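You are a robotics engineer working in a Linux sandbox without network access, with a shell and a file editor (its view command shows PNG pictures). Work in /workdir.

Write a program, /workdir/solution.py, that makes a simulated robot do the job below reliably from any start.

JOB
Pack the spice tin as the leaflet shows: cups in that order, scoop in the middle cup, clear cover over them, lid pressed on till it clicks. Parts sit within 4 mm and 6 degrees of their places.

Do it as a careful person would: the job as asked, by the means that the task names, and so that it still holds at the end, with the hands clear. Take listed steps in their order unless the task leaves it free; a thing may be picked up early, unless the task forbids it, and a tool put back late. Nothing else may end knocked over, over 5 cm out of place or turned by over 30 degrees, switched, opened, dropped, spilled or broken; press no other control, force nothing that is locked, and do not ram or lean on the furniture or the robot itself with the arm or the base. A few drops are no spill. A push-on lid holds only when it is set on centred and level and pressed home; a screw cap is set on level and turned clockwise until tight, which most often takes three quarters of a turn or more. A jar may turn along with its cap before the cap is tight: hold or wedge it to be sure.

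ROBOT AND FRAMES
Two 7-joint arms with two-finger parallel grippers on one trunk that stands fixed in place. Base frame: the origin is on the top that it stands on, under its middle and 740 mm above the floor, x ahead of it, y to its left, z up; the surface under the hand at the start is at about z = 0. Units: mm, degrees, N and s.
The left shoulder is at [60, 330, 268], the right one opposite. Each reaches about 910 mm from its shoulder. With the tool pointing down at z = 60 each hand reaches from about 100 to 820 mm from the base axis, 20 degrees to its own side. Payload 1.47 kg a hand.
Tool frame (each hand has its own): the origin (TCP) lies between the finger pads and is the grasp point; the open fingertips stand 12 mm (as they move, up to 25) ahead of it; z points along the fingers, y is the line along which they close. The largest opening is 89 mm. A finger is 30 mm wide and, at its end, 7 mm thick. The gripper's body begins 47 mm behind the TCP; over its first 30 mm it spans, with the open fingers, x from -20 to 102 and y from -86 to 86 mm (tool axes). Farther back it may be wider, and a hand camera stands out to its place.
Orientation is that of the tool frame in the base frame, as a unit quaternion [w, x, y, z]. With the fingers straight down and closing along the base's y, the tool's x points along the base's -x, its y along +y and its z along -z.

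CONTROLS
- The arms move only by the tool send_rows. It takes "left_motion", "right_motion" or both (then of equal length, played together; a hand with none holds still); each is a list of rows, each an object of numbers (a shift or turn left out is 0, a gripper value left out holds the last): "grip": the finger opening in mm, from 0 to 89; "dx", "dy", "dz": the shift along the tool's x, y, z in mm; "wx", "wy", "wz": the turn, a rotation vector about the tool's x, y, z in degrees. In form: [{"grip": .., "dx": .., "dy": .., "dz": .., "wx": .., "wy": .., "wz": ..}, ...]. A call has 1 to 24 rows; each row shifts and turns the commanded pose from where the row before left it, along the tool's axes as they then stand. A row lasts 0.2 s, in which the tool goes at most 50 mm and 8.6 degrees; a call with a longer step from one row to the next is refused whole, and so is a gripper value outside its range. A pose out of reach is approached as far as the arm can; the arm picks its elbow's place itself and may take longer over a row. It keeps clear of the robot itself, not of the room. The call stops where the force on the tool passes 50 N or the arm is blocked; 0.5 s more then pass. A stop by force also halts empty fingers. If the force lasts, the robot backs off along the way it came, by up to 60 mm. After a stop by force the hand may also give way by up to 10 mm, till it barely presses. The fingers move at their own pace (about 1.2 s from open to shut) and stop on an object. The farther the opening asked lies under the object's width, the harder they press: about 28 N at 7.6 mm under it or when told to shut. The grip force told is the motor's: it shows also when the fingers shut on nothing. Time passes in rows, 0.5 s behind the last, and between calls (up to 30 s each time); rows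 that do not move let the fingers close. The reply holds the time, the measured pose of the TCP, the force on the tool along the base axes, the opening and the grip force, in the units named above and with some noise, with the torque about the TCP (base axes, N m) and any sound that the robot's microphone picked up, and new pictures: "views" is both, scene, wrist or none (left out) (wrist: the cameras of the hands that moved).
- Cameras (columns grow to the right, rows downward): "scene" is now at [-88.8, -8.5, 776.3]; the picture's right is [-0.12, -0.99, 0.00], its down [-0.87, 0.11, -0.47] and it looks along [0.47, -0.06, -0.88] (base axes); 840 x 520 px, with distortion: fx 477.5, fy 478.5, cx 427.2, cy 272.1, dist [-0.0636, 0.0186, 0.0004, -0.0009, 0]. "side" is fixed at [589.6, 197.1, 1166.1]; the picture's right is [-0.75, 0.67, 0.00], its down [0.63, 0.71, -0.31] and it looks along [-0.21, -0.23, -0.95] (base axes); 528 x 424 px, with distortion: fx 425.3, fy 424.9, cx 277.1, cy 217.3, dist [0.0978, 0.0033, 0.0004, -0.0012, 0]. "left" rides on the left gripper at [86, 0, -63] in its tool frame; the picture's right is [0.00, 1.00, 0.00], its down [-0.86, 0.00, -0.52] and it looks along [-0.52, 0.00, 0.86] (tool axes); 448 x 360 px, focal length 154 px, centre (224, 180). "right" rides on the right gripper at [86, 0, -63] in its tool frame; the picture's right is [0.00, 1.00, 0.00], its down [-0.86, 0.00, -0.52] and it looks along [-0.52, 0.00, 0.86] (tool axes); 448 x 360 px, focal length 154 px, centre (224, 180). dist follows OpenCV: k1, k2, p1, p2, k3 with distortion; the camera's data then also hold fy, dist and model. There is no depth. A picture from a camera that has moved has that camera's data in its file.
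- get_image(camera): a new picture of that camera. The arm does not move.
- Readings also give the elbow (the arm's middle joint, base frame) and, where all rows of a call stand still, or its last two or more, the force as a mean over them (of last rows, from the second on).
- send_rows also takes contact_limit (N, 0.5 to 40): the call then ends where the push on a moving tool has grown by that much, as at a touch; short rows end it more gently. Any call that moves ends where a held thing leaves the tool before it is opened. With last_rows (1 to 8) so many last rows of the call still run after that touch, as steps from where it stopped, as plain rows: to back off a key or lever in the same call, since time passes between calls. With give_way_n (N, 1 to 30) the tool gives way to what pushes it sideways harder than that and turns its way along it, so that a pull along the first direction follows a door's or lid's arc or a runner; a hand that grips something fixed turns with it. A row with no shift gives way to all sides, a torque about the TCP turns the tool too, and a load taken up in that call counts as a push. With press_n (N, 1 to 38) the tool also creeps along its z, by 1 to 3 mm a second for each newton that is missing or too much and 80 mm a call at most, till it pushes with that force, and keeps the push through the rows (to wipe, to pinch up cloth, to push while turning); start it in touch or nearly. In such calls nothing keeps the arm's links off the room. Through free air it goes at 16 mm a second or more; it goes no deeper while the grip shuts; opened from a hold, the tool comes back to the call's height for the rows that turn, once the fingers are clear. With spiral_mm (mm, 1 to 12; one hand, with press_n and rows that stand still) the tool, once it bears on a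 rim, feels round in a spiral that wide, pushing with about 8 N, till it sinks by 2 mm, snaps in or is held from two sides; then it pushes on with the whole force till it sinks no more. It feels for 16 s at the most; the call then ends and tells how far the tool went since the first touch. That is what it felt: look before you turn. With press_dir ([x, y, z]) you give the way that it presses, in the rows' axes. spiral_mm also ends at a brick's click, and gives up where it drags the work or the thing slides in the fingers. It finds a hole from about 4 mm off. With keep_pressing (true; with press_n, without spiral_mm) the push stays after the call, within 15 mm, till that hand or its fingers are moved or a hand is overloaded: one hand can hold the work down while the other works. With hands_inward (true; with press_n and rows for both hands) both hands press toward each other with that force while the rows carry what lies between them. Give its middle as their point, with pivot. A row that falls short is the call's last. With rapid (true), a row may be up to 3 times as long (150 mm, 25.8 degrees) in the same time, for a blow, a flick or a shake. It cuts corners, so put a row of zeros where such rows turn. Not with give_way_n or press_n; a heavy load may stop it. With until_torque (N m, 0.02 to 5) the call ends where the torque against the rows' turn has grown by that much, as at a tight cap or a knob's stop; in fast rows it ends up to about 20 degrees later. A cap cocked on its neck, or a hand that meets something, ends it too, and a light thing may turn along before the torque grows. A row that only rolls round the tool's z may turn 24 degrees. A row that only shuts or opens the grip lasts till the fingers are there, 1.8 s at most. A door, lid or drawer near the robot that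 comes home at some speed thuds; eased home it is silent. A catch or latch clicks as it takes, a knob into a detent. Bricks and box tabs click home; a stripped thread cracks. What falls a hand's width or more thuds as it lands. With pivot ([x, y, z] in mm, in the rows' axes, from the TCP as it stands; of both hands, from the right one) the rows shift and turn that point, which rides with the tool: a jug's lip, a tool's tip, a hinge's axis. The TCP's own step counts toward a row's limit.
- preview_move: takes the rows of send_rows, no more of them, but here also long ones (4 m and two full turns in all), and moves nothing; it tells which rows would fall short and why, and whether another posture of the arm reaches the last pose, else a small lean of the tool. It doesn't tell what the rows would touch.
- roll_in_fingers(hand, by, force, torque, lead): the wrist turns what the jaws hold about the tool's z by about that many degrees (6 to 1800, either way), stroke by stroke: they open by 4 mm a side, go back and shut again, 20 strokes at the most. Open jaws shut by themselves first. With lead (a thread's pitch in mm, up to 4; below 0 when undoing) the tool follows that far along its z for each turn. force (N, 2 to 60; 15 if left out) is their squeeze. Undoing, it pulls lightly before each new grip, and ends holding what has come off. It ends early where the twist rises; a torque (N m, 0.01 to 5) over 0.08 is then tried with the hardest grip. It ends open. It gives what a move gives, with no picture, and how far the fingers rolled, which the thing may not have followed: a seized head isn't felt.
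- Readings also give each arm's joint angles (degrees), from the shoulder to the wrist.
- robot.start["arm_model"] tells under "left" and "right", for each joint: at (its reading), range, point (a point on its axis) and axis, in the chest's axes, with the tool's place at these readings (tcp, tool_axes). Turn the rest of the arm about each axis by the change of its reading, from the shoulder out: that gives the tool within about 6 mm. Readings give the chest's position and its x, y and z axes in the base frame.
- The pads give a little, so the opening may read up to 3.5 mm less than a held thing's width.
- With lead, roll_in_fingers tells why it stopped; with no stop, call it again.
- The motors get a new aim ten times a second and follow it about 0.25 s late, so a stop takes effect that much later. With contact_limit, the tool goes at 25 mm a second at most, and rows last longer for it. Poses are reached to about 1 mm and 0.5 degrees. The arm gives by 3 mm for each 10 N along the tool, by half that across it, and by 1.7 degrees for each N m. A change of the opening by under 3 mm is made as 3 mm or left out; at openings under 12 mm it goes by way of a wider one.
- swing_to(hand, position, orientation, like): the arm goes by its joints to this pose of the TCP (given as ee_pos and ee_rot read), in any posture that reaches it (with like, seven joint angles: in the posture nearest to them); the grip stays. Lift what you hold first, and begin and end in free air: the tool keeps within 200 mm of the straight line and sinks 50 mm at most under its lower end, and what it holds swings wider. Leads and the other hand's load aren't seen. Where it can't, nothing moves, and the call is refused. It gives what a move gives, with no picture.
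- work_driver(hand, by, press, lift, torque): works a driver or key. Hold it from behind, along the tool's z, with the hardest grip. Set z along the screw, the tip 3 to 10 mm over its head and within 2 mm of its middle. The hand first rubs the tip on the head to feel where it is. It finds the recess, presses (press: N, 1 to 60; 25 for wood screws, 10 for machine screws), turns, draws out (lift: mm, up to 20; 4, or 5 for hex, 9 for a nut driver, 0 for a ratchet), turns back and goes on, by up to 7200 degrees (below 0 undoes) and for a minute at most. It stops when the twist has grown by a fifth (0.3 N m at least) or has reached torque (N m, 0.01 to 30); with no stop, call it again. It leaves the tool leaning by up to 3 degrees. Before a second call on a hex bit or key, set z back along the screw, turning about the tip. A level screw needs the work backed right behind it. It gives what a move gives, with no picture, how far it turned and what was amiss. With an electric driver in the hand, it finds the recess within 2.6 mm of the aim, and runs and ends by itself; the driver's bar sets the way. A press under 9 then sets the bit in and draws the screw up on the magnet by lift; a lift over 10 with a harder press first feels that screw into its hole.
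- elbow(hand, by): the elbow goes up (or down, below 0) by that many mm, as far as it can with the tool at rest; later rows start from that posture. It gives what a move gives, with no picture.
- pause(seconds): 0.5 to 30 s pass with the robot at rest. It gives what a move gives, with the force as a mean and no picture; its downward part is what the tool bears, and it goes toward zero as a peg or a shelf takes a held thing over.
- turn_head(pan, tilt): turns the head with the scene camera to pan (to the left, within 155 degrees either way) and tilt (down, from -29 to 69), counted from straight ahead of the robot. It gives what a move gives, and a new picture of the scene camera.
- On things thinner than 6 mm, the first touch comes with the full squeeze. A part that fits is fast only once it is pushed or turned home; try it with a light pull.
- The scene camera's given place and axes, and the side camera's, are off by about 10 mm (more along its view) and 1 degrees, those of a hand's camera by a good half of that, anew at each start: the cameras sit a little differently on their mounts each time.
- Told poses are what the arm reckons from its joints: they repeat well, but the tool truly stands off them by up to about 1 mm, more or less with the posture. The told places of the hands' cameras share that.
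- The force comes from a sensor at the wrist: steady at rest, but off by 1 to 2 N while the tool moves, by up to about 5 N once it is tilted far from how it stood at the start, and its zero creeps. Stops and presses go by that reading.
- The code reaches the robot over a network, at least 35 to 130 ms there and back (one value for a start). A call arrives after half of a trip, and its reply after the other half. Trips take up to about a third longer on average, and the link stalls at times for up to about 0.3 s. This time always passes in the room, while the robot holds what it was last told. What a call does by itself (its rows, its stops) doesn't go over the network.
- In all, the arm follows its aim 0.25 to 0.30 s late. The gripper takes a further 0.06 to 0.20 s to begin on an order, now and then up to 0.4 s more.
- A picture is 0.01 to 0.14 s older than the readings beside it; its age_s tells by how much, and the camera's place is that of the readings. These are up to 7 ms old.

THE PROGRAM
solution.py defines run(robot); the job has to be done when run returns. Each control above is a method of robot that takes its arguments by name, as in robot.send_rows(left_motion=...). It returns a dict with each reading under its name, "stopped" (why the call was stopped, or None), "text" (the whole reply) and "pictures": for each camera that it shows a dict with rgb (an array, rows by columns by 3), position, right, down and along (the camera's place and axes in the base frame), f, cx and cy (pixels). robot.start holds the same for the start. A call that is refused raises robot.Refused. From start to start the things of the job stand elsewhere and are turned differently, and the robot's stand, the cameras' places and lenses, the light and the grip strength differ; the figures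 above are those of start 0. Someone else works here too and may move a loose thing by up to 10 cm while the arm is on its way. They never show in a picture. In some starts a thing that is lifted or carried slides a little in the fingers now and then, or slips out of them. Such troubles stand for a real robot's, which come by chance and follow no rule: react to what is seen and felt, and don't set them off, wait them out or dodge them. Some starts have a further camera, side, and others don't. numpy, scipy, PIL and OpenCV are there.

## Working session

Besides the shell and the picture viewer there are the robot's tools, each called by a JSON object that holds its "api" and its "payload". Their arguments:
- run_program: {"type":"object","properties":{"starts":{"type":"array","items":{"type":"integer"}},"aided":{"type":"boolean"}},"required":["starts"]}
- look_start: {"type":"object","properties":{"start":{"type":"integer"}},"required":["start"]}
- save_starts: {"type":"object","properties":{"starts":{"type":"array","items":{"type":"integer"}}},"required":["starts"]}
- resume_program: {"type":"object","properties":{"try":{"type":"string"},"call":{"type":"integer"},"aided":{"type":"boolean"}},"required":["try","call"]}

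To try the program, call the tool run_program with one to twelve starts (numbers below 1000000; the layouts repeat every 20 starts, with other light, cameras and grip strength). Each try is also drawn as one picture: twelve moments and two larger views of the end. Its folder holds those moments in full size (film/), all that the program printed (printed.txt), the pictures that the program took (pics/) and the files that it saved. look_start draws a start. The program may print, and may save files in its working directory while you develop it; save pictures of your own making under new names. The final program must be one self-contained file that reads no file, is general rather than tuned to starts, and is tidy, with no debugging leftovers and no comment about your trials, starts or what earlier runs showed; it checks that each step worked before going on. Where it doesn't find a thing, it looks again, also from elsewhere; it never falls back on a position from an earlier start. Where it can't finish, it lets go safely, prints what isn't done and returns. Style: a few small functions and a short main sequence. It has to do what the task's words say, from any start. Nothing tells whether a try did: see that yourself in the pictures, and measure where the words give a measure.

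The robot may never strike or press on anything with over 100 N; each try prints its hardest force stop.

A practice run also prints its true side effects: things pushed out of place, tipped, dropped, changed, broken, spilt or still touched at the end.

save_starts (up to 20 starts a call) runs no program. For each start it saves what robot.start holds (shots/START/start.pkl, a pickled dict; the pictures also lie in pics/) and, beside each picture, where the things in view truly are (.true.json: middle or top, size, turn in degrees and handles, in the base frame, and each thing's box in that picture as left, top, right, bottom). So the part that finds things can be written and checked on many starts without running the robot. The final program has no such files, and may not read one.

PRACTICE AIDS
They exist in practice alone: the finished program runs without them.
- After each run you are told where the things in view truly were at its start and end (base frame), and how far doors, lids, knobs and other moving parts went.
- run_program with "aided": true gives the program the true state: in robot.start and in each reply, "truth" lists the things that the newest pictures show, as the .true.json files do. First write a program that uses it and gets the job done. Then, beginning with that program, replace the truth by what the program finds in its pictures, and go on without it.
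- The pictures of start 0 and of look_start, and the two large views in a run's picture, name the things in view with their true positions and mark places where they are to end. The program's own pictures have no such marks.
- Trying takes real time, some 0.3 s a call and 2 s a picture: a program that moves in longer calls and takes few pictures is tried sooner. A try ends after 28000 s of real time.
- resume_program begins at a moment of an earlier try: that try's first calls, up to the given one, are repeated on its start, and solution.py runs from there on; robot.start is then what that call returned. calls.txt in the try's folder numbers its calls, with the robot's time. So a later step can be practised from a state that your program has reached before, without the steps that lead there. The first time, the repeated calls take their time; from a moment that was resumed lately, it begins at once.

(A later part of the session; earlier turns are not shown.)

{"api": "run_program", "payload": {"starts": [20,26,30,31,32,33,34,35,36,37,38,39], "aided": true}}

```text
start 20: the program ran to its end; ended at 494 s after 427 calls; force stops 0; side effects: none; picture: runs/015_start20/film.png
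truly, at the start (base frame, mm): round spice tin middle [366.0, -75.0, 24.0], turned -102.0 degrees; turmeric cup middle [183.0, -229.0, 20.0], turned -16.0 degrees; chilli powder cup middle [129.0, -114.0, 20.0], turned -146.0 degrees; mustard seed cup middle [171.0, -409.0, 20.0], turned 69.0 degrees; urad dal cup middle [343.0, 134.0, 20.0], turned 117.0 degrees; cumin seed cup middle [322.0, -301.0, 20.0], turned -79.0 degrees; fennel seed cup middle [154.0, 257.0, 20.0], turned 45.0 degrees; red lentil cup middle [432.0, 103.0, 20.0], turned -178.0 degrees; brass spice scoop middle [555.0, -297.0, 6.0], turned -157.0 degrees; clear inner cover middle [483.0, 371.0, 8.0], turned -44.0 degrees; spice tin lid middle [432.0, -475.0, 24.0], turned -20.0 degrees; leaflet middle [623.0, -42.0, 133.0], turned -81.0 degrees
truly, at the end (base frame, mm): round spice tin middle [366.0, -75.0, 24.0], turned -102.0 degrees; turmeric cup middle [369.0, -73.0, 24.0], turned -8.0 degrees; chilli powder cup middle [424.0, -72.0, 24.0], turned -153.0 degrees; mustard seed cup middle [395.0, -25.0, 24.0], turned 69.0 degrees; urad dal cup middle [338.0, -24.0, 24.0], turned 119.0 degrees; cumin seed cup middle [310.0, -73.0, 24.0], turned -77.0 degrees; fennel seed cup middle [337.0, -125.0, 24.0], turned 44.0 degrees; red lentil cup middle [395.0, -124.0, 24.0], turned -179.0 degrees; brass spice scoop middle [555.0, -297.0, 6.0], turned -157.0 degrees; clear inner cover middle [483.0, 371.0, 8.0], turned -44.0 degrees; spice tin lid middle [432.0, -475.0, 24.0], turned -20.0 degrees
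#259 Trying again, as the chilli has left the fingers.
#299 Trying again, as the turmeric has left the fingers.
#329 Trying again, as no hand reaches the turmeric.
#335 Trying again, as no hand reaches the turmeric.
#341 Trying again, as no hand reaches the turmeric.
#347 Trying again, as no hand reaches the turmeric.
#353 Trying again, as no hand reaches the turmeric.
#359 Trying again, as no hand reaches the turmeric.
#365 Trying again, as no hand reaches the turmeric.
#371 Trying again, as no hand reaches the turmeric.
#377 Trying again, as no hand reaches the turmeric.
#383 Trying again, as no hand reaches the turmeric.
#389 Trying again, as no hand reaches the turmeric.
#395 Trying again, as no hand reaches the turmeric.
#401 Trying again, as no hand reaches the turmeric.
#407 Trying again, as no hand reaches the turmeric.
#413 Trying again, as no hand reaches the turmeric.
#419 Trying again, as no hand reaches the turmeric.
#422 Giving up, as too many tries have failed. Not packed: turmeric, scoop, cover, lid.
#427 BAD len 0.8, fen 0.3, cum 2.5, ura 1.4, mus 0.3, chi 3.0, tur 3.6, sco 301.1 z-30 -67deg, cov 461.1 z-44, lid 405.4 z-40 turn 0
END t 494 cpu 15.5

start 26: the program ran to its end; ended at 426 s after 360 calls; force stops 0; side effects: none; picture: runs/015_start26/film.png
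truly, at the start (base frame, mm): round spice tin middle [384.0, 35.0, 24.0], turned 16.0 degrees; turmeric cup middle [172.0, -38.0, 20.0], turned -26.0 degrees; chilli powder cup middle [277.0, 492.0, 20.0], turned 30.0 degrees; mustard seed cup middle [230.0, 66.0, 20.0], turned -177.0 degrees; urad dal cup middle [456.0, 318.0, 20.0], turned -64.0 degrees; cumin seed cup middle [272.0, -153.0, 20.0], turned 140.0 degrees; fennel seed cup middle [362.0, 360.0, 20.0], turned 24.0 degrees; red lentil cup middle [162.0, 279.0, 20.0], turned -82.0 degrees; brass spice scoop middle [156.0, -255.0, 6.0], turned 64.0 degrees; clear inner cover middle [494.0, 565.0, 8.0], turned -160.0 degrees; spice tin lid middle [492.0, -286.0, 24.0], turned 163.0 degrees; leaflet middle [633.0, 116.0, 133.0], turned -88.0 degrees
truly, at the end (base frame, mm): round spice tin middle [384.0, 35.0, 24.0], turned 16.0 degrees; turmeric cup middle [383.0, 37.0, 24.0], turned -26.0 degrees; chilli powder cup middle [440.0, 35.0, 24.0], turned -77.0 degrees; mustard seed cup middle [413.0, 85.0, 24.0], turned -162.0 degrees; urad dal cup middle [356.0, 85.0, 24.0], turned -62.0 degrees; cumin seed cup middle [325.0, 35.0, 24.0], turned 141.0 degrees; fennel seed cup middle [356.0, -15.0, 24.0], turned 23.0 degrees; red lentil cup middle [413.0, -15.0, 24.0], turned -82.0 degrees; brass spice scoop middle [385.0, 39.0, 36.0], turned -95.0 degrees; clear inner cover middle [494.0, 565.0, 8.0], turned -160.0 degrees; spice tin lid middle [492.0, -286.0, 24.0], turned 163.0 degrees
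#283 Trying again, as the scoop does not come over its place.
#323 Trying again, as no hand reaches the scoop.
#329 Trying again, as no hand reaches the scoop.
#335 Trying again, as no hand reaches the scoop.
#341 Trying again, as no hand reaches the scoop.
#347 Trying again, as no hand reaches the scoop.
#353 Trying again, as no hand reaches the scoop.
#356 Giving up, as too many tries have failed. Not packed: scoop, cover, lid.
#360 BAD len 0.3, fen 0.8, cum 1.5, ura 0.8, mus 0.3, chi 1.5, tur 2.2, sco 4.3 -5deg, cov 541.3 z-44, lid 338.7 z-40 turn 0
END t 426 cpu 8.9

start 30: the program ran to its end; ended at 421 s after 388 calls; force stops 0; side effects: none; picture: runs/015_start30/film.png
truly, at the start (base frame, mm): round spice tin middle [324.0, -58.0, 24.0], turned -82.0 degrees; turmeric cup middle [133.0, -131.0, 20.0], turned -154.0 degrees; chilli powder cup middle [147.0, -34.0, 20.0], turned 49.0 degrees; mustard seed cup middle [273.0, -307.0, 20.0], turned 43.0 degrees; urad dal cup middle [85.0, 83.0, 20.0], turned -4.0 degrees; cumin seed cup middle [407.0, -260.0, 20.0], turned 173.0 degrees; fennel seed cup middle [237.0, 180.0, 20.0], turned 48.0 degrees; red lentil cup middle [23.0, 213.0, 20.0], turned 49.0 degrees; brass spice scoop middle [165.0, -316.0, 6.0], turned 160.0 degrees; clear inner cover middle [342.0, 384.0, 8.0], turned -129.0 degrees; spice tin lid middle [407.0, -525.0, 24.0], turned -140.0 degrees; leaflet middle [573.0, -63.0, 133.0], turned -93.0 degrees
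truly, at the end (base frame, mm): round spice tin middle [324.0, -58.0, 24.0], turned -82.0 degrees; turmeric cup middle [324.0, -58.0, 24.0], turned -156.0 degrees; chilli powder cup middle [381.0, -59.0, 24.0], turned 106.0 degrees; mustard seed cup middle [352.0, -9.0, 24.0], turned 43.0 degrees; urad dal cup middle [295.0, -8.0, 24.0], turned -80.0 degrees; cumin seed cup middle [265.0, -59.0, 24.0], turned -141.0 degrees; fennel seed cup middle [294.0, -107.0, 24.0], turned 49.0 degrees; red lentil cup middle [353.0, -109.0, 24.0], turned 48.0 degrees; brass spice scoop middle [165.0, -316.0, 6.0], turned 160.0 degrees; clear inner cover middle [342.0, 384.0, 8.0], turned -129.0 degrees; spice tin lid middle [407.0, -525.0, 24.0], turned -140.0 degrees
#200 Trying again, as the mustard has been moved.
#283 Trying again, as the right hand did not get through.
#295 Trying again, as the right hand did not get through.
#307 Trying again, as the right hand did not get through.
#320 Trying again, as the right hand did not get through.
#332 Trying again, as the right hand did not get through.
#345 Trying again, as the right hand did not get through.
#357 Trying again, as the right hand did not get through.
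#369 Trying again, as the right hand did not get through.
#381 Trying again, as the right hand did not get through.
#384 Giving up, as too many tries have failed. Not packed: scoop, cover, lid.
#388 BAD len 1.2, fen 1.5, cum 1.8, ura 0.3, mus 1.1, chi 1.1, tur 0.0, sco 309.2 z-30 -110deg, cov 442.4 z-44, lid 474.3 z-40 turn 0
END t 421 cpu 12.8

start 31: the program ran to its end; ended at 487 s after 384 calls; force stops 0; side effects: none; picture: runs/015_start31/film.png
truly, at the start (base frame, mm): round spice tin middle [289.0, 55.0, 24.0], turned -87.0 degrees; turmeric cup middle [126.0, -86.0, 20.0], turned 67.0 degrees; chilli powder cup middle [135.0, 123.0, 20.0], turned 114.0 degrees; mustard seed cup middle [190.0, -209.0, 20.0], turned -155.0 degrees; urad dal cup middle [44.0, 193.0, 20.0], turned -83.0 degrees; cumin seed cup middle [262.0, -364.0, 20.0], turned -59.0 degrees; fennel seed cup middle [443.0, 200.0, 20.0], turned -105.0 degrees; red lentil cup middle [264.0, 328.0, 20.0], turned -153.0 degrees; brass spice scoop middle [310.0, -83.0, 6.0], turned -78.0 degrees; clear inner cover middle [377.0, 470.0, 8.0], turned 0.0 degrees; spice tin lid middle [508.0, -295.0, 24.0], turned -100.0 degrees; leaflet middle [603.0, 76.0, 133.0], turned -90.0 degrees
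truly, at the end (base frame, mm): round spice tin middle [289.0, 56.0, 24.0], turned -87.0 degrees; turmeric cup middle [289.0, 56.0, 24.0], turned 64.0 degrees; chilli powder cup middle [346.0, 57.0, 24.0], turned 115.0 degrees; mustard seed cup middle [318.0, 106.0, 24.0], turned -154.0 degrees; urad dal cup middle [261.0, 107.0, 24.0], turned -86.0 degrees; cumin seed cup middle [233.0, 55.0, 24.0], turned -57.0 degrees; fennel seed cup middle [261.0, 6.0, 24.0], turned -104.0 degrees; red lentil cup middle [319.0, 5.0, 24.0], turned -154.0 degrees; brass spice scoop middle [289.0, 58.0, 36.0], turned -93.0 degrees; clear inner cover middle [377.0, 470.0, 8.0], turned 0.0 degrees; spice tin lid middle [508.0, -295.0, 24.0], turned -100.0 degrees
#268 Trying again, as the scoop does not come over its place.
#306 Trying again, as the scoop does not come over its place.
#346 Trying again, as no hand reaches the scoop.
#352 Trying again, as no hand reaches the scoop.
#358 Trying again, as no hand reaches the scoop.
#364 Trying again, as no hand reaches the scoop.
#370 Trying again, as no hand reaches the scoop.
#376 Trying again, as no hand reaches the scoop.
#379 Giving up, as too many tries have failed. Not packed: scoop, cover, lid.
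#384 BAD len 1.7, fen 0.8, cum 1.8, ura 1.4, mus 0.3, chi 1.1, tur 0.0, sco 2.0 -3deg, cov 423.2 z-44, lid 413.7 z-40 turn 0
END t 486 cpu 9.1

start 32: the program ran to its end; ended at 485 s after 406 calls; force stops 0; side effects: none; picture: runs/015_start32/film.png
truly, at the start (base frame, mm): round spice tin middle [339.0, 8.0, 24.0], turned -86.0 degrees; turmeric cup middle [177.0, 69.0, 20.0], turned -70.0 degrees; chilli powder cup middle [368.0, 231.0, 20.0], turned -123.0 degrees; mustard seed cup middle [168.0, -43.0, 20.0], turned 91.0 degrees; urad dal cup middle [333.0, 343.0, 20.0], turned -147.0 degrees; cumin seed cup middle [383.0, -157.0, 20.0], turned -12.0 degrees; fennel seed cup middle [216.0, 181.0, 20.0], turned -121.0 degrees; red lentil cup middle [247.0, 265.0, 20.0], turned 91.0 degrees; brass spice scoop middle [248.0, -274.0, 6.0], turned 121.0 degrees; clear inner cover middle [402.0, 518.0, 8.0], turned 106.0 degrees; spice tin lid middle [396.0, -364.0, 24.0], turned 93.0 degrees; leaflet middle [653.0, -38.0, 133.0], turned -89.0 degrees
truly, at the end (base frame, mm): round spice tin middle [339.0, 8.0, 24.0], turned -86.0 degrees; turmeric cup middle [339.0, 8.0, 24.0], turned -70.0 degrees; chilli powder cup middle [397.0, 9.0, 24.0], turned -168.0 degrees; mustard seed cup middle [369.0, 58.0, 24.0], turned 88.0 degrees; urad dal cup middle [310.0, 60.0, 24.0], turned -147.0 degrees; cumin seed cup middle [282.0, 8.0, 24.0], turned -12.0 degrees; fennel seed cup middle [310.0, -42.0, 24.0], turned -119.0 degrees; red lentil cup middle [368.0, -41.0, 24.0], turned 106.0 degrees; brass spice scoop middle [337.0, 7.0, 36.0], turned -95.0 degrees; clear inner cover middle [402.0, 518.0, 8.0], turned 106.0 degrees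; spice tin lid middle [396.0, -364.0, 24.0], turned 93.0 degrees
#210 Trying again, as the chilli has been moved.
#274 Trying again, as the fingers meet something beside the scoop.
#288 Trying again, as the fingers meet something beside the scoop.
#302 Trying again, as the fingers meet something beside the scoop.
#316 Trying again, as the fingers meet something beside the scoop.
#342 Trying again, as the scoop does not come over its place.
#386 Trying again, as no hand reaches the scoop.
#392 Trying again, as no hand reaches the scoop.
#398 Trying again, as no hand reaches the scoop.
#401 Giving up, as too many tries have failed. Not packed: scoop, cover, lid.
#406 BAD len 0.8, fen 0.3, cum 0.5, ura 2.2, mus 1.3, chi 1.1, tur 0.0, sco 1.6 -5deg, cov 513.9 z-44, lid 376.3 z-40 turn 0
END t 484 cpu 12.7

start 33: the program ran to its end; ended at 350 s after 402 calls; force stops 0; side effects: none; picture: runs/015_start33/film.png
truly, at the start (base frame, mm): round spice tin middle [387.0, 59.0, 24.0], turned 13.0 degrees; turmeric cup middle [128.0, 26.0, 20.0], turned 133.0 degrees; chilli powder cup middle [283.0, 305.0, 20.0], turned -82.0 degrees; mustard seed cup middle [425.0, -256.0, 20.0], turned 22.0 degrees; urad dal cup middle [119.0, 241.0, 20.0], turned 163.0 degrees; cumin seed cup middle [113.0, -172.0, 20.0], turned -161.0 degrees; fennel seed cup middle [490.0, 273.0, 20.0], turned 152.0 degrees; red lentil cup middle [209.0, 136.0, 20.0], turned 120.0 degrees; brass spice scoop middle [189.0, -170.0, 6.0], turned 25.0 degrees; clear inner cover middle [380.0, 501.0, 8.0], turned -126.0 degrees; spice tin lid middle [352.0, -471.0, 24.0], turned -98.0 degrees; leaflet middle [646.0, -25.0, 133.0], turned -88.0 degrees
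truly, at the end (base frame, mm): round spice tin middle [387.0, 59.0, 24.0], turned 13.0 degrees; turmeric cup middle [128.0, 26.0, 20.0], turned 133.0 degrees; chilli powder cup middle [283.0, 305.0, 20.0], turned -82.0 degrees; mustard seed cup middle [425.0, -256.0, 20.0], turned 22.0 degrees; urad dal cup middle [119.0, 241.0, 20.0], turned 163.0 degrees; cumin seed cup middle [113.0, -172.0, 20.0], turned -161.0 degrees; fennel seed cup middle [356.0, 7.0, 25.0], turned 153.0 degrees; red lentil cup middle [417.0, 8.0, 24.0], turned 180.0 degrees; brass spice scoop middle [189.0, -170.0, 6.0], turned 25.0 degrees; clear inner cover middle [380.0, 501.0, 8.0], turned -126.0 degrees; spice tin lid middle [352.0, -471.0, 24.0], turned -98.0 degrees
#107 Trying again, as the right hand did not get through.
#119 Trying again, as the right hand did not get through.
#131 Trying again, as the right hand did not get through.
#143 Trying again, as the right hand did not get through.
#155 Trying again, as the right hand did not get through.
#167 Trying again, as the right hand did not get through.
#179 Trying again, as the right hand did not get through.
#191 Trying again, as the right hand did not get through.
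#203 Trying again, as the right hand did not get through.
#215 Trying again, as the right hand did not get through.
#227 Trying again, as the right hand did not get through.
#239 Trying again, as the right hand did not get through.
#251 Trying again, as the right hand did not get through.
#263 Trying again, as the right hand did not get through.
#275 Trying again, as the right hand did not get through.
#287 Trying again, as the right hand did not get through.
#299 Trying again, as the right hand did not get through.
#311 Trying again, as the right hand did not get through.
#323 Trying again, as the right hand did not get through.
#335 Trying again, as the right hand did not get through.
#347 Trying again, as the right hand did not get through.
#359 Trying again, as the right hand did not get through.
#371 Trying again, as the right hand did not get through.
#383 Trying again, as the right hand did not get through.
#395 Trying again, as the right hand did not get through.
#398 Giving up, as too many tries have failed. Not packed: cumin, urad, mustard, chilli, turmeric, scoop, cover, lid.
#402 BAD len 1.7, fen 3.1, cum 316.6 z-4, ura 273.3 z-4, mus 364.9 z-4, chi 294.3 z-4, tur 261.1 z-4, sco 317.8 z-30 +115deg, cov 442.1 z-44, lid 531.2 z-40 turn 0
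END t 350 cpu 10.9

start 34: the program ran to its end; ended at 394 s after 335 calls; force stops 0; side effects: none; picture: runs/015_start34/film.png
truly, at the start (base frame, mm): round spice tin middle [353.0, -220.0, 24.0], turned -88.0 degrees; turmeric cup middle [411.0, -383.0, 20.0], turned 25.0 degrees; chilli powder cup middle [468.0, -17.0, 20.0], turned -97.0 degrees; mustard seed cup middle [299.0, -406.0, 20.0], turned -177.0 degrees; urad dal cup middle [183.0, -80.0, 20.0], turned 140.0 degrees; cumin seed cup middle [141.0, -174.0, 20.0], turned 1.0 degrees; fennel seed cup middle [343.0, -42.0, 20.0], turned -153.0 degrees; red lentil cup middle [345.0, 139.0, 20.0], turned -43.0 degrees; brass spice scoop middle [267.0, -565.0, 6.0], turned 180.0 degrees; clear inner cover middle [197.0, 149.0, 8.0], turned -177.0 degrees; spice tin lid middle [483.0, -641.0, 24.0], turned -60.0 degrees; leaflet middle [636.0, -121.0, 133.0], turned -85.0 degrees
truly, at the end (base frame, mm): round spice tin middle [353.0, -220.0, 24.0], turned -88.0 degrees; turmeric cup middle [354.0, -220.0, 41.0], turned 36.0 degrees; chilli powder cup middle [412.0, -219.0, 24.0], turned -67.0 degrees; mustard seed cup middle [383.0, -171.0, 24.0], turned -174.0 degrees; urad dal cup middle [325.0, -172.0, 24.0], turned 124.0 degrees; cumin seed cup middle [296.0, -220.0, 24.0], turned -1.0 degrees; fennel seed cup middle [323.0, -271.0, 24.0], turned -153.0 degrees; red lentil cup middle [384.0, -271.0, 24.0], turned -43.0 degrees; brass spice scoop middle [357.0, -246.0, 35.0], turned -120.0 degrees; clear inner cover middle [197.0, 149.0, 8.0], turned -177.0 degrees; spice tin lid middle [483.0, -641.0, 24.0], turned -60.0 degrees
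#87 Trying again, as the fennel has been moved.
#286 Trying again, as no hand reaches the scoop.
#292 Trying again, as no hand reaches the scoop.
#298 Trying again, as no hand reaches the scoop.
#304 Trying again, as no hand reaches the scoop.
#310 Trying again, as no hand reaches the scoop.
#316 Trying again, as no hand reaches the scoop.
#322 Trying again, as no hand reaches the scoop.
#328 Trying again, as no hand reaches the scoop.
#331 Giving up, as too many tries have failed. Not packed: scoop, cover, lid.
#335 BAD len 2.6, fen 1.7, cum 0.5, ura 1.9, mus 1.5, chi 1.8, tur 1.0 z-2, sco 28.5 z-11 -30deg, cov 400.6 z-44, lid 440.6 z-40 turn 0
END t 394 cpu 10.2

start 35: the program ran to its end; ended at 652 s after 504 calls; force stops 0; side effects: none; picture: runs/015_start35/film.png
truly, at the start (base frame, mm): round spice tin middle [243.0, 149.0, 24.0], turned 6.0 degrees; turmeric cup middle [473.0, -67.0, 20.0], turned -3.0 degrees; chilli powder cup middle [332.0, 302.0, 20.0], turned -2.0 degrees; mustard seed cup middle [191.0, -20.0, 20.0], turned -8.0 degrees; urad dal cup middle [409.0, 177.0, 20.0], turned 11.0 degrees; cumin seed cup middle [369.0, -61.0, 20.0], turned 87.0 degrees; fennel seed cup middle [448.0, 65.0, 20.0], turned -133.0 degrees; red lentil cup middle [165.0, 397.0, 20.0], turned 65.0 degrees; brass spice scoop middle [250.0, -190.0, 6.0], turned 19.0 degrees; clear inner cover middle [485.0, 630.0, 8.0], turned -30.0 degrees; spice tin lid middle [422.0, -222.0, 24.0], turned -79.0 degrees; leaflet middle [638.0, 189.0, 133.0], turned -86.0 degrees
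truly, at the end (base frame, mm): round spice tin middle [243.0, 148.0, 24.0], turned 6.0 degrees; turmeric cup middle [242.0, 148.0, 24.0], turned -2.0 degrees; chilli powder cup middle [299.0, 148.0, 24.0], turned -61.0 degrees; mustard seed cup middle [272.0, 199.0, 24.0], turned -10.0 degrees; urad dal cup middle [215.0, 197.0, 24.0], turned 12.0 degrees; cumin seed cup middle [185.0, 148.0, 24.0], turned 104.0 degrees; fennel seed cup middle [214.0, 99.0, 24.0], turned -132.0 degrees; red lentil cup middle [270.0, 99.0, 24.0], turned 65.0 degrees; brass spice scoop middle [242.0, 148.0, 36.0], turned -91.0 degrees; clear inner cover middle [244.0, 149.0, 52.0], turned -30.0 degrees; spice tin lid middle [243.0, 148.0, 63.0], turned -79.0 degrees
#57 Trying again, as the lentil is no longer there.
#272 Trying again, as the scoop has been moved.
#298 Trying again, as the scoop does not come over its place.
#334 Trying again, as the scoop does not come over its place.
#370 Trying again, as the scoop does not come over its place.
#434 Trying again, as the cover does not go in.
#504 GOOD len 1.9, fen 0.8, cum 0.5, ura 1.1, mus 1.2, chi 1.5, tur 1.0, sco 0.8 -1deg, cov 1.4, lid 0.0 turn 0
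END t 652 cpu 11.3

start 36: the program ran to its end; ended at 430 s after 352 calls; force stops 0; side effects: none; picture: runs/015_start36/film.png
truly, at the start (base frame, mm): round spice tin middle [341.0, 0.0, 24.0], turned -90.0 degrees; turmeric cup middle [83.0, -84.0, 20.0], turned 62.0 degrees; chilli powder cup middle [273.0, 200.0, 20.0], turned -20.0 degrees; mustard seed cup middle [369.0, -199.0, 20.0], turned -125.0 degrees; urad dal cup middle [159.0, 171.0, 20.0], turned -146.0 degrees; cumin seed cup middle [200.0, -108.0, 20.0], turned -172.0 degrees; fennel seed cup middle [409.0, 144.0, 20.0], turned 20.0 degrees; red lentil cup middle [59.0, 226.0, 20.0], turned 96.0 degrees; brass spice scoop middle [299.0, -300.0, 6.0], turned 116.0 degrees; clear inner cover middle [323.0, 485.0, 8.0], turned -22.0 degrees; spice tin lid middle [321.0, -454.0, 24.0], turned -74.0 degrees; leaflet middle [585.0, 61.0, 133.0], turned -86.0 degrees
truly, at the end (base frame, mm): round spice tin middle [341.0, 0.0, 24.0], turned -90.0 degrees; turmeric cup middle [341.0, 0.0, 24.0], turned 62.0 degrees; chilli powder cup middle [400.0, -1.0, 24.0], turned -52.0 degrees; mustard seed cup middle [370.0, 51.0, 24.0], turned -120.0 degrees; urad dal cup middle [314.0, 51.0, 24.0], turned -145.0 degrees; cumin seed cup middle [284.0, 0.0, 24.0], turned -173.0 degrees; fennel seed cup middle [313.0, -50.0, 24.0], turned 19.0 degrees; red lentil cup middle [372.0, -50.0, 24.0], turned 81.0 degrees; brass spice scoop middle [341.0, 1.0, 36.0], turned -91.0 degrees; clear inner cover middle [323.0, 485.0, 8.0], turned -22.0 degrees; spice tin lid middle [321.0, -454.0, 24.0], turned -74.0 degrees
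#302 Trying again, as no hand reaches the scoop.
#308 Trying again, as no hand reaches the scoop.
#314 Trying again, as no hand reaches the scoop.
#320 Trying again, as no hand reaches the scoop.
#326 Trying again, as no hand reaches the scoop.
#332 Trying again, as no hand reaches the scoop.
#338 Trying again, as no hand reaches the scoop.
#344 Trying again, as no hand reaches the scoop.
#347 Giving up, as too many tries have failed. Not packed: scoop, cover, lid.
#352 BAD len 2.3, fen 0.8, cum 0.5, ura 2.1, mus 1.2, chi 1.8, tur 0.0, sco 1.0 -1deg, cov 485.3 z-44, lid 454.4 z-40 turn 0
END t 430 cpu 12.5

start 37: the program ran to its end; ended at 446 s after 359 calls; force stops 0; side effects: none; picture: runs/015_start37/film.png
truly, at the start (base frame, mm): round spice tin middle [340.0, 0.0, 24.0], turned -90.0 degrees; turmeric cup middle [287.0, -173.0, 20.0], turned 85.0 degrees; chilli powder cup middle [127.0, 132.0, 20.0], turned 92.0 degrees; mustard seed cup middle [481.0, -151.0, 20.0], turned -113.0 degrees; urad dal cup middle [460.0, 195.0, 20.0], turned 21.0 degrees; cumin seed cup middle [481.0, 33.0, 20.0], turned 76.0 degrees; fennel seed cup middle [120.0, -19.0, 20.0], turned -59.0 degrees; red lentil cup middle [200.0, 285.0, 20.0], turned -92.0 degrees; brass spice scoop middle [465.0, -74.0, 6.0], turned 69.0 degrees; clear inner cover middle [428.0, 372.0, 8.0], turned -168.0 degrees; spice tin lid middle [333.0, -402.0, 24.0], turned 159.0 degrees; leaflet middle [645.0, 10.0, 133.0], turned -91.0 degrees
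truly, at the end (base frame, mm): round spice tin middle [339.0, -2.0, 24.0], turned -90.0 degrees; turmeric cup middle [338.0, -1.0, 24.0], turned 86.0 degrees; chilli powder cup middle [396.0, -1.0, 24.0], turned 93.0 degrees; mustard seed cup middle [367.0, 49.0, 24.0], turned -114.0 degrees; urad dal cup middle [311.0, 50.0, 24.0], turned 18.0 degrees; cumin seed cup middle [281.0, -1.0, 24.0], turned 48.0 degrees; fennel seed cup middle [309.0, -52.0, 24.0], turned -29.0 degrees; red lentil cup middle [369.0, -51.0, 24.0], turned -92.0 degrees; brass spice scoop middle [338.0, -2.0, 36.0], turned -91.0 degrees; clear inner cover middle [339.0, -1.0, 52.0], turned -168.0 degrees; spice tin lid middle [339.0, -2.0, 63.0], turned 159.0 degrees
#359 GOOD len 1.5, fen 1.3, cum 1.1, ura 2.3, mus 1.4, chi 1.1, tur 1.4, sco 0.8 -1deg, cov 1.0, lid 0.0 turn 0
END t 446 cpu 11.4

start 38: the program ran to its end; ended at 440 s after 329 calls; force stops 0; side effects: none; picture: runs/015_start38/film.png
truly, at the start (base frame, mm): round spice tin middle [321.0, -21.0, 24.0], turned -79.0 degrees; turmeric cup middle [150.0, -103.0, 20.0], turned 154.0 degrees; chilli powder cup middle [166.0, 62.0, 20.0], turned 27.0 degrees; mustard seed cup middle [291.0, -218.0, 20.0], turned 61.0 degrees; urad dal cup middle [481.0, 125.0, 20.0], turned -21.0 degrees; cumin seed cup middle [416.0, -197.0, 20.0], turned 73.0 degrees; fennel seed cup middle [364.0, 181.0, 20.0], turned -83.0 degrees; red lentil cup middle [216.0, 204.0, 20.0], turned 22.0 degrees; brass spice scoop middle [505.0, 48.0, 6.0], turned -58.0 degrees; clear inner cover middle [334.0, 452.0, 8.0], turned -179.0 degrees; spice tin lid middle [371.0, -439.0, 24.0], turned -92.0 degrees; leaflet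 middle [639.0, -15.0, 133.0], turned -89.0 degrees
truly, at the end (base frame, mm): round spice tin middle [320.0, -22.0, 24.0], turned -79.0 degrees; turmeric cup middle [320.0, -23.0, 24.0], turned 153.0 degrees; chilli powder cup middle [378.0, -22.0, 24.0], turned -19.0 degrees; mustard seed cup middle [348.0, 29.0, 24.0], turned 65.0 degrees; urad dal cup middle [293.0, 27.0, 24.0], turned -29.0 degrees; cumin seed cup middle [261.0, -21.0, 24.0], turned 75.0 degrees; fennel seed cup middle [291.0, -71.0, 24.0], turned -84.0 degrees; red lentil cup middle [349.0, -72.0, 24.0], turned 21.0 degrees; brass spice scoop middle [320.0, -25.0, 36.0], turned -90.0 degrees; clear inner cover middle [320.0, -22.0, 52.0], turned -179.0 degrees; spice tin lid middle [320.0, -22.0, 63.0], turned -91.0 degrees
#297 Trying again, as the lid has left the fingers.
#329 GOOD len 0.3, fen 0.8, cum 1.8, ura 1.9, mus 1.4, chi 0.5, tur 1.0, sco 3.0 +0deg, cov 0.0, lid 0.0 turn 0
END t 440 cpu 7.8

start 39: the program ran to its end; ended at 648 s after 511 calls; force stops 0; side effects: none; picture: runs/015_start39/film.png
truly, at the start (base frame, mm): round spice tin middle [334.0, 197.0, 24.0], turned -2.0 degrees; turmeric cup middle [129.0, 38.0, 20.0], turned 107.0 degrees; chilli powder cup middle [282.0, 336.0, 20.0], turned 89.0 degrees; mustard seed cup middle [334.0, -65.0, 20.0], turned -30.0 degrees; urad dal cup middle [205.0, 351.0, 20.0], turned 94.0 degrees; cumin seed cup middle [168.0, 226.0, 20.0], turned -90.0 degrees; fennel seed cup middle [144.0, 508.0, 20.0], turned -55.0 degrees; red lentil cup middle [409.0, 359.0, 20.0], turned -116.0 degrees; brass spice scoop middle [205.0, -166.0, 6.0], turned 1.0 degrees; clear inner cover middle [443.0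, 609.0, 8.0], turned -29.0 degrees; spice tin lid middle [614.0, -117.0, 24.0], turned -30.0 degrees; leaflet middle [620.0, 242.0, 133.0], turned -95.0 degrees
truly, at the end (base frame, mm): round spice tin middle [334.0, 197.0, 24.0], turned -2.0 degrees; turmeric cup middle [332.0, 194.0, 24.0], turned 104.0 degrees; chilli powder cup middle [393.0, 197.0, 24.0], turned 14.0 degrees; mustard seed cup middle [362.0, 247.0, 24.0], turned -30.0 degrees; urad dal cup middle [306.0, 247.0, 24.0], turned 95.0 degrees; cumin seed cup middle [277.0, 197.0, 24.0], turned -89.0 degrees; fennel seed cup middle [304.0, 147.0, 24.0], turned -54.0 degrees; red lentil cup middle [363.0, 148.0, 24.0], turned -116.0 degrees; brass spice scoop middle [331.0, 188.0, 36.0], turned -97.0 degrees; clear inner cover middle [443.0, 609.0, 8.0], turned -29.0 degrees; spice tin lid middle [614.0, -117.0, 24.0], turned -30.0 degrees
#304 Trying again, as the scoop does not come over its place.
#340 Trying again, as the scoop does not come over its place.
#377 Trying again, as the scoop does not come over its place.
#413 Trying again, as the scoop does not come over its place.
#449 Trying again, as the scoop does not come over its place.
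#491 Trying again, as no hand reaches the scoop.
#497 Trying again, as no hand reaches the scoop.
#503 Trying again, as no hand reaches the scoop.
#506 Giving up, as too many tries have failed. Not packed: scoop, cover, lid.
#511 BAD len 0.8, fen 1.3, cum 0.5, ura 0.8, mus 0.8, chi 1.5, tur 3.6, sco 9.3 -7deg, cov 426.2 z-44, lid 420.7 z-40 turn 0
END t 648 cpu 13.5
```

```bash
cd /workdir && cat dev/p_head.py dev/p_see.py
```

```text
"""Pack the spice tin as its leaflet shows.

A spot (x, y, z, yaw) tells where a thing is: the middle of its foot, for the scoop that of its
bowl and the heading of its handle. A pose (x, y, z, yaw, lean) tells where a hand is: yaw is the
heading of its camera side, counted on past 180 degrees as the wrist winds, and lean dips that side.
"""
from collections import namedtuple
from contextlib import suppress
from itertools import islice, product

import cv2
import numpy as np
from scipy.optimize import least_squares
from scipy.spatial.transform import Rotation

RING = {"lentil": -60, "fennel": -120, "cumin": 180, "urad": 120, "mustard": 60, "chilli": 0}
RING_RADIUS = 57.5
CUPS = (*RING, "turmeric")
ORDER = (*CUPS, "scoop", "cover", "lid")

# seat and carry: the height of the foot when packed and on the way
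Part = namedtuple("Part", "radius height seat carry")
CUP = Part(28.0, 40.0, 4.0, 58.0)
PARTS = {**dict.fromkeys(CUPS, CUP), "scoop": Part(29.0, 11.0, 30.0, 58.0), "cover": Part(85.5, 16.0, 44.0, 58.0),
         "lid": Part(92.5, 47.0, 39.5, 72.0), "tin": Part(88.5, 48.0, 0.0, 0.0)}

# The fingertips go along the thing's heading, aside between the fingers and up from its spot.
Grip = namedtuple("Grip", "width opening release along aside up")
GRIPS = {**dict.fromkeys(CUPS, Grip(55.5, 71, 7, 0, 0, 32)), "scoop": Grip(19.6, 36, 3.2, 9, 0, 6),
         "cover": Grip(17.2, 34, 10, 0, 0, 6.5), "lid": Grip(27.5, 44, 14, 0, 0, 32)}
SPARE_GRIPS = {**dict.fromkeys(CUPS, Grip(7, 18, 10, 0, 25, 30)), "scoop": Grip(19.6, 62, 12, 0, 0, 6)}


class Trouble(Exception):
    """A step did not work out."""


def heading(angle):
    return np.array([np.cos(np.radians(angle)), np.sin(np.radians(angle))])


def bearing(vector):
    return np.degrees(np.arctan2(vector[1], vector[0]))


def wrap(angle):
    return (angle + 180) % 360 - 180


def apart(one, other):
    return np.linalg.norm(one[..., :2] - other[..., :2], axis=-1)


def at_height(place, z):
    return np.array([place[0], place[1], z, *place[3:]])


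class View:
    """A picture in logarithmic tones, with the place of its camera."""

    def __init__(self, picture, mount=np.zeros(6)):
        self.picture = picture
        self.tones = np.log(picture["rgb"].astype(np.float32) + 6)
        self.set_mount(mount)
        red, green, blue = np.moveaxis(self.tones, -1, 0)
        shades = np.stack([red - green, blue - green, green], axis=-1)
        table = shades[green - np.maximum(red, blue) > 0.12]
        self.shades = shades - (np.median(table, axis=0) if len(table) else 0)

    def set_mount(self, mount):
        """Correct the told camera by a shift and a turn in its own axes."""
        axes = np.array([self.picture[key] for key in ("right", "down", "along")]).T
        self.position = self.picture["position"] + axes @ mount[:3]
        self.axes = axes @ Rotation.from_rotvec(mount[3:], degrees=True).as_matrix()
        return self

    def sample(self, image, points):
        """The values of an image at rows of points in space; NaN where they are out of sight."""
        p = self.picture
        local = ((points - self.position) @ self.axes).astype(np.float32)
        x, y = (local[..., k] / np.maximum(local[..., 2], 1) for k in (0, 1))
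        square = np.minimum(x * x + y * y, 4)
        stretch = p["f"] * (1 + square * (p["dist"][0] + square * p["dist"][1])) if "dist" in p else p["f"]
        u, v = np.float32(x * stretch + p["cx"]), np.float32(y * stretch + p["cy"])
        return cv2.remap(image, u, v, cv2.INTER_LINEAR, borderValue=[np.nan] * 3)


def ring(radius, z, count=12):
    """Points of a level circle, each with its outward direction."""
    outward = np.c_[heading(np.arange(count) * 360 / count).T, np.zeros(count)]
    return np.hstack([radius * outward + [0, 0, z], outward])


def rings(radii, z, count=12):
    return np.vstack([ring(radius, z, count) for radius in radii])


def bright_line(inner, on, outer):
    return (on - (inner + outer) / 2).mean(axis=-1)


def redder_inside(inner, on, outer):
    return (inner - outer) @ np.float32([1, -1, 0])


def lighter_inside(inner, on, outer):
    return (inner - outer).mean(axis=-1)


def darker_inside(inner, on, outer):
    return (outer - inner).mean(axis=-1)


def unlike_sides(inner, on, outer):
    return np.linalg.norm(inner - outer, axis=-1) / 2


# A shade is red less green, blue less green and green, each counted from the table's, and its spread.
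SHADES = {"lentil": (0.88, -0.39, -0.3, 0.2), "fennel": (0.11, -0.38, -0.15, 0.16), "cumin": (0.51, -0.1, -0.55, 0.16),
          "urad": (0.3, 0.11, 0.3, 0.14), "mustard": (0.34, 0.2, -0.95, 0.16), "chilli": (1.14, 0.05, -0.8, 0.22),
          "turmeric": (0.57, -0.86, 0.0, 0.22), "brass": (0.64, -1.0, -0.5, 0.45), "steel": (0.28, 0.11, 0.3, 0.17),
          "white": (0.26, 0.13, 0.6, 0.15), "black": (0.27, 0.2, -0.6, 0.17), "table": (0.02, 0.02, -0.05, 0.2)}
SCOOP_EDGE = np.vstack([ring(9.7, 9.5, 24)[2:-1], [(28.7, y, 9.5, 1, 0, 0) for y in (-2, 0, 2)],
                        [(x, s * 3.8, 9.5, 0, s, 0) for x in np.arange(13, 27, 1.2) for s in (-1, 1)]])

# patches: shades on the thing; around: where bare table shows; edge, contrast, gap: its sharpest outline;
# enough: the score that the outline has to reach
Look = namedtuple("Look", "patches around edge contrast gap enough")
LOOKS = {**{name: Look({name: rings((9, 19), 37)}, ring(36, 40, 24), ring(27.3, 39.2, 48), bright_line, 2.0, 0.36)
            for name in CUPS},
         "scoop": Look({"brass": ring(5, 8)}, rings((17, 24), 8), SCOOP_EDGE, unlike_sides, 1.0, 0.45),
         "cover": Look({"white": ring(4, 14)}, rings((17, 23), 14), ring(8.5, 13.8, 24), lighter_inside, 1.0, 0.52),
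         "lid": Look({"steel": ring(78, 18, 24)}, rings((45, 112), 20), ring(65.7, 25, 72), darker_inside, 1.2, 0.38),
         "tin": Look({"steel": rings((20, 50, 80), 48)}, ring(98, 48, 24), ring(88.5, 48, 90), redder_inside, 1.2, 0.2)}
LEAFLET = {"white": np.array([(z / 2, y, z) for z in (5, 16) for y in np.linspace(-195, 195, 14)]
                             + [(z / 2, y, z) for z in (10, 25, 40, 55) for y in (-204, -196, 196, 204)]),
           "table": np.array([(x, y, 0) for x in (-4, -14) for y in np.linspace(-195, 195, 14)]
                             + [(z / 2, y, z) for z in (10, 25, 40, 55) for y in (-226, -216, 216, 226)])}


def placed(vectors, spots, shift=True):
    """Vectors given in a thing's own axes, for each of these spots."""
    cos, sin = heading(spots[:, 3:])
    x, y, z = vectors.T[:3]
    turned = np.stack([cos * x - sin * y, sin * x + cos * y, 0 * cos + z], axis=-1)
    return turned + spots[:, None, :3] * shift


def in_batches(score, spots):
    return np.concatenate([score(batch) for batch in np.array_split(spots, len(spots) // 4000 + 1)])


def shade_score(view, patches, spots):
    """From 0 to 1: how well the patches have their shades if the thing is at these spots."""
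    total = np.ones(len(spots))
    for shade, points in patches.items():
        *mean, spread = SHADES[shade]
        likeness = np.exp(-(((view.shades - np.float32(mean)) / np.float32([spread, spread, 4 * spread])) ** 2).sum(axis=-1))
        left = total > 0.03
        if left.any():
            total[left] *= in_batches(lambda some: np.nan_to_num(view.sample(likeness, placed(points, some))).mean(axis=1), spots[left])
    return total


def edge_score(view, look, spots):
    """From 0 to 1: how much of the outline shows if the thing is at these spots."""
    def score(some):
        points, outward = placed(look.edge, some), placed(look.edge[:, 3:], some, False)
        contrast = look.contrast(*(view.sample(view.tones, points + k * look.gap * outward) for k in (-1, 0, 1)))
        contrast = np.nan_to_num(contrast)
        return (contrast / (np.abs(contrast) + 0.15)).mean(axis=1)
    return in_batches(score, spots)


def grid(reach, step):
    """Offsets in x, y, z and yaw, out to these reaches."""
    axes = [s * np.arange(-int(r / s + 0.01), int(r / s + 0.01) + 1) for r, s in zip(reach, step)]
    return np.stack(np.meshgrid(*axes), axis=-1).reshape(-1, 4)


def spots_near(view, look, spot, reach, step):
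    """Spots round about this one; those at other heights lie along the line of sight."""
    sight_line = np.append(spot[:3] + [0, 0, look.edge[0, 2]] - view.position, 0)
    offsets = grid(reach, step)
    return spot + offsets * [1, 1, 0, 1] + offsets[:, 2:3] * sight_line / sight_line[2]


def refine(view, look, spot, rise=False):
    """The nearby spot at which the outline fits best, and its score."""
    reach = np.array([2, 2, 4.8 * rise, 12 * (look.edge is SCOOP_EDGE)])
    for size in (1, 0.35, 0.12):
        spots = spots_near(view, look, spot, size * reach, size * np.array([0.5, 0.5, 1.2, 3]))
        scores = edge_score(view, look, spots)
        spot = spots[scores.argmax()]
    return spot, scores.max()


def locate(view, name, spot, reach, rise=0, turn=20):
    """The exact spot of a thing within reach of this one, or None. At an unknown height it must show more clearly."""
    look = LOOKS[name]
    spots = spots_near(view, look, spot, (reach, reach, rise, 0), (1.5, 1.5, 4, 1))
    shades = shade_score(view, look.patches, spots) if name != "tin" else np.ones(len(spots))
    spots, shades = spots[shades > 0.25], shades[shades > 0.25]
    if not len(spots):
        return None
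    turns = grid((0, 0, 0, turn * (name == "scoop")), (1, 1, 1, 10))
    spots = (spots[:, None] + turns).reshape(-1, 4)
    scores = edge_score(view, look, spots) * np.sqrt(shades).repeat(len(turns))
    spot, score = refine(view, look, spots[scores.argmax()], rise > 0)
    return spot if score > look.enough + 0.18 * (rise > 0) else None


def table_around(spot, reach, step=3):
    return at_height(spot, 0) + grid((*np.broadcast_to(reach, 2), 0, 0), (step, step, 1, 1))


def glimpse(view, name, spots):
    """The spot at which a thing most likely stands on the bare table, and its score."""
    look = LOOKS[name]
    scores = shade_score(view, {**look.patches, "table": look.around}, spots)
    return spots[scores.argmax()], scores.max()


def find_leaflet(views, spot, reach, step):
    """The middle of the leaflet's front edge and the way it faces."""
    spots = spot + grid(reach, step)
    scores = sum(shade_score(view, {shade: points}, spots) for view in views for shade, points in LEAFLET.items())
    return spots[scores.argmax()]
```

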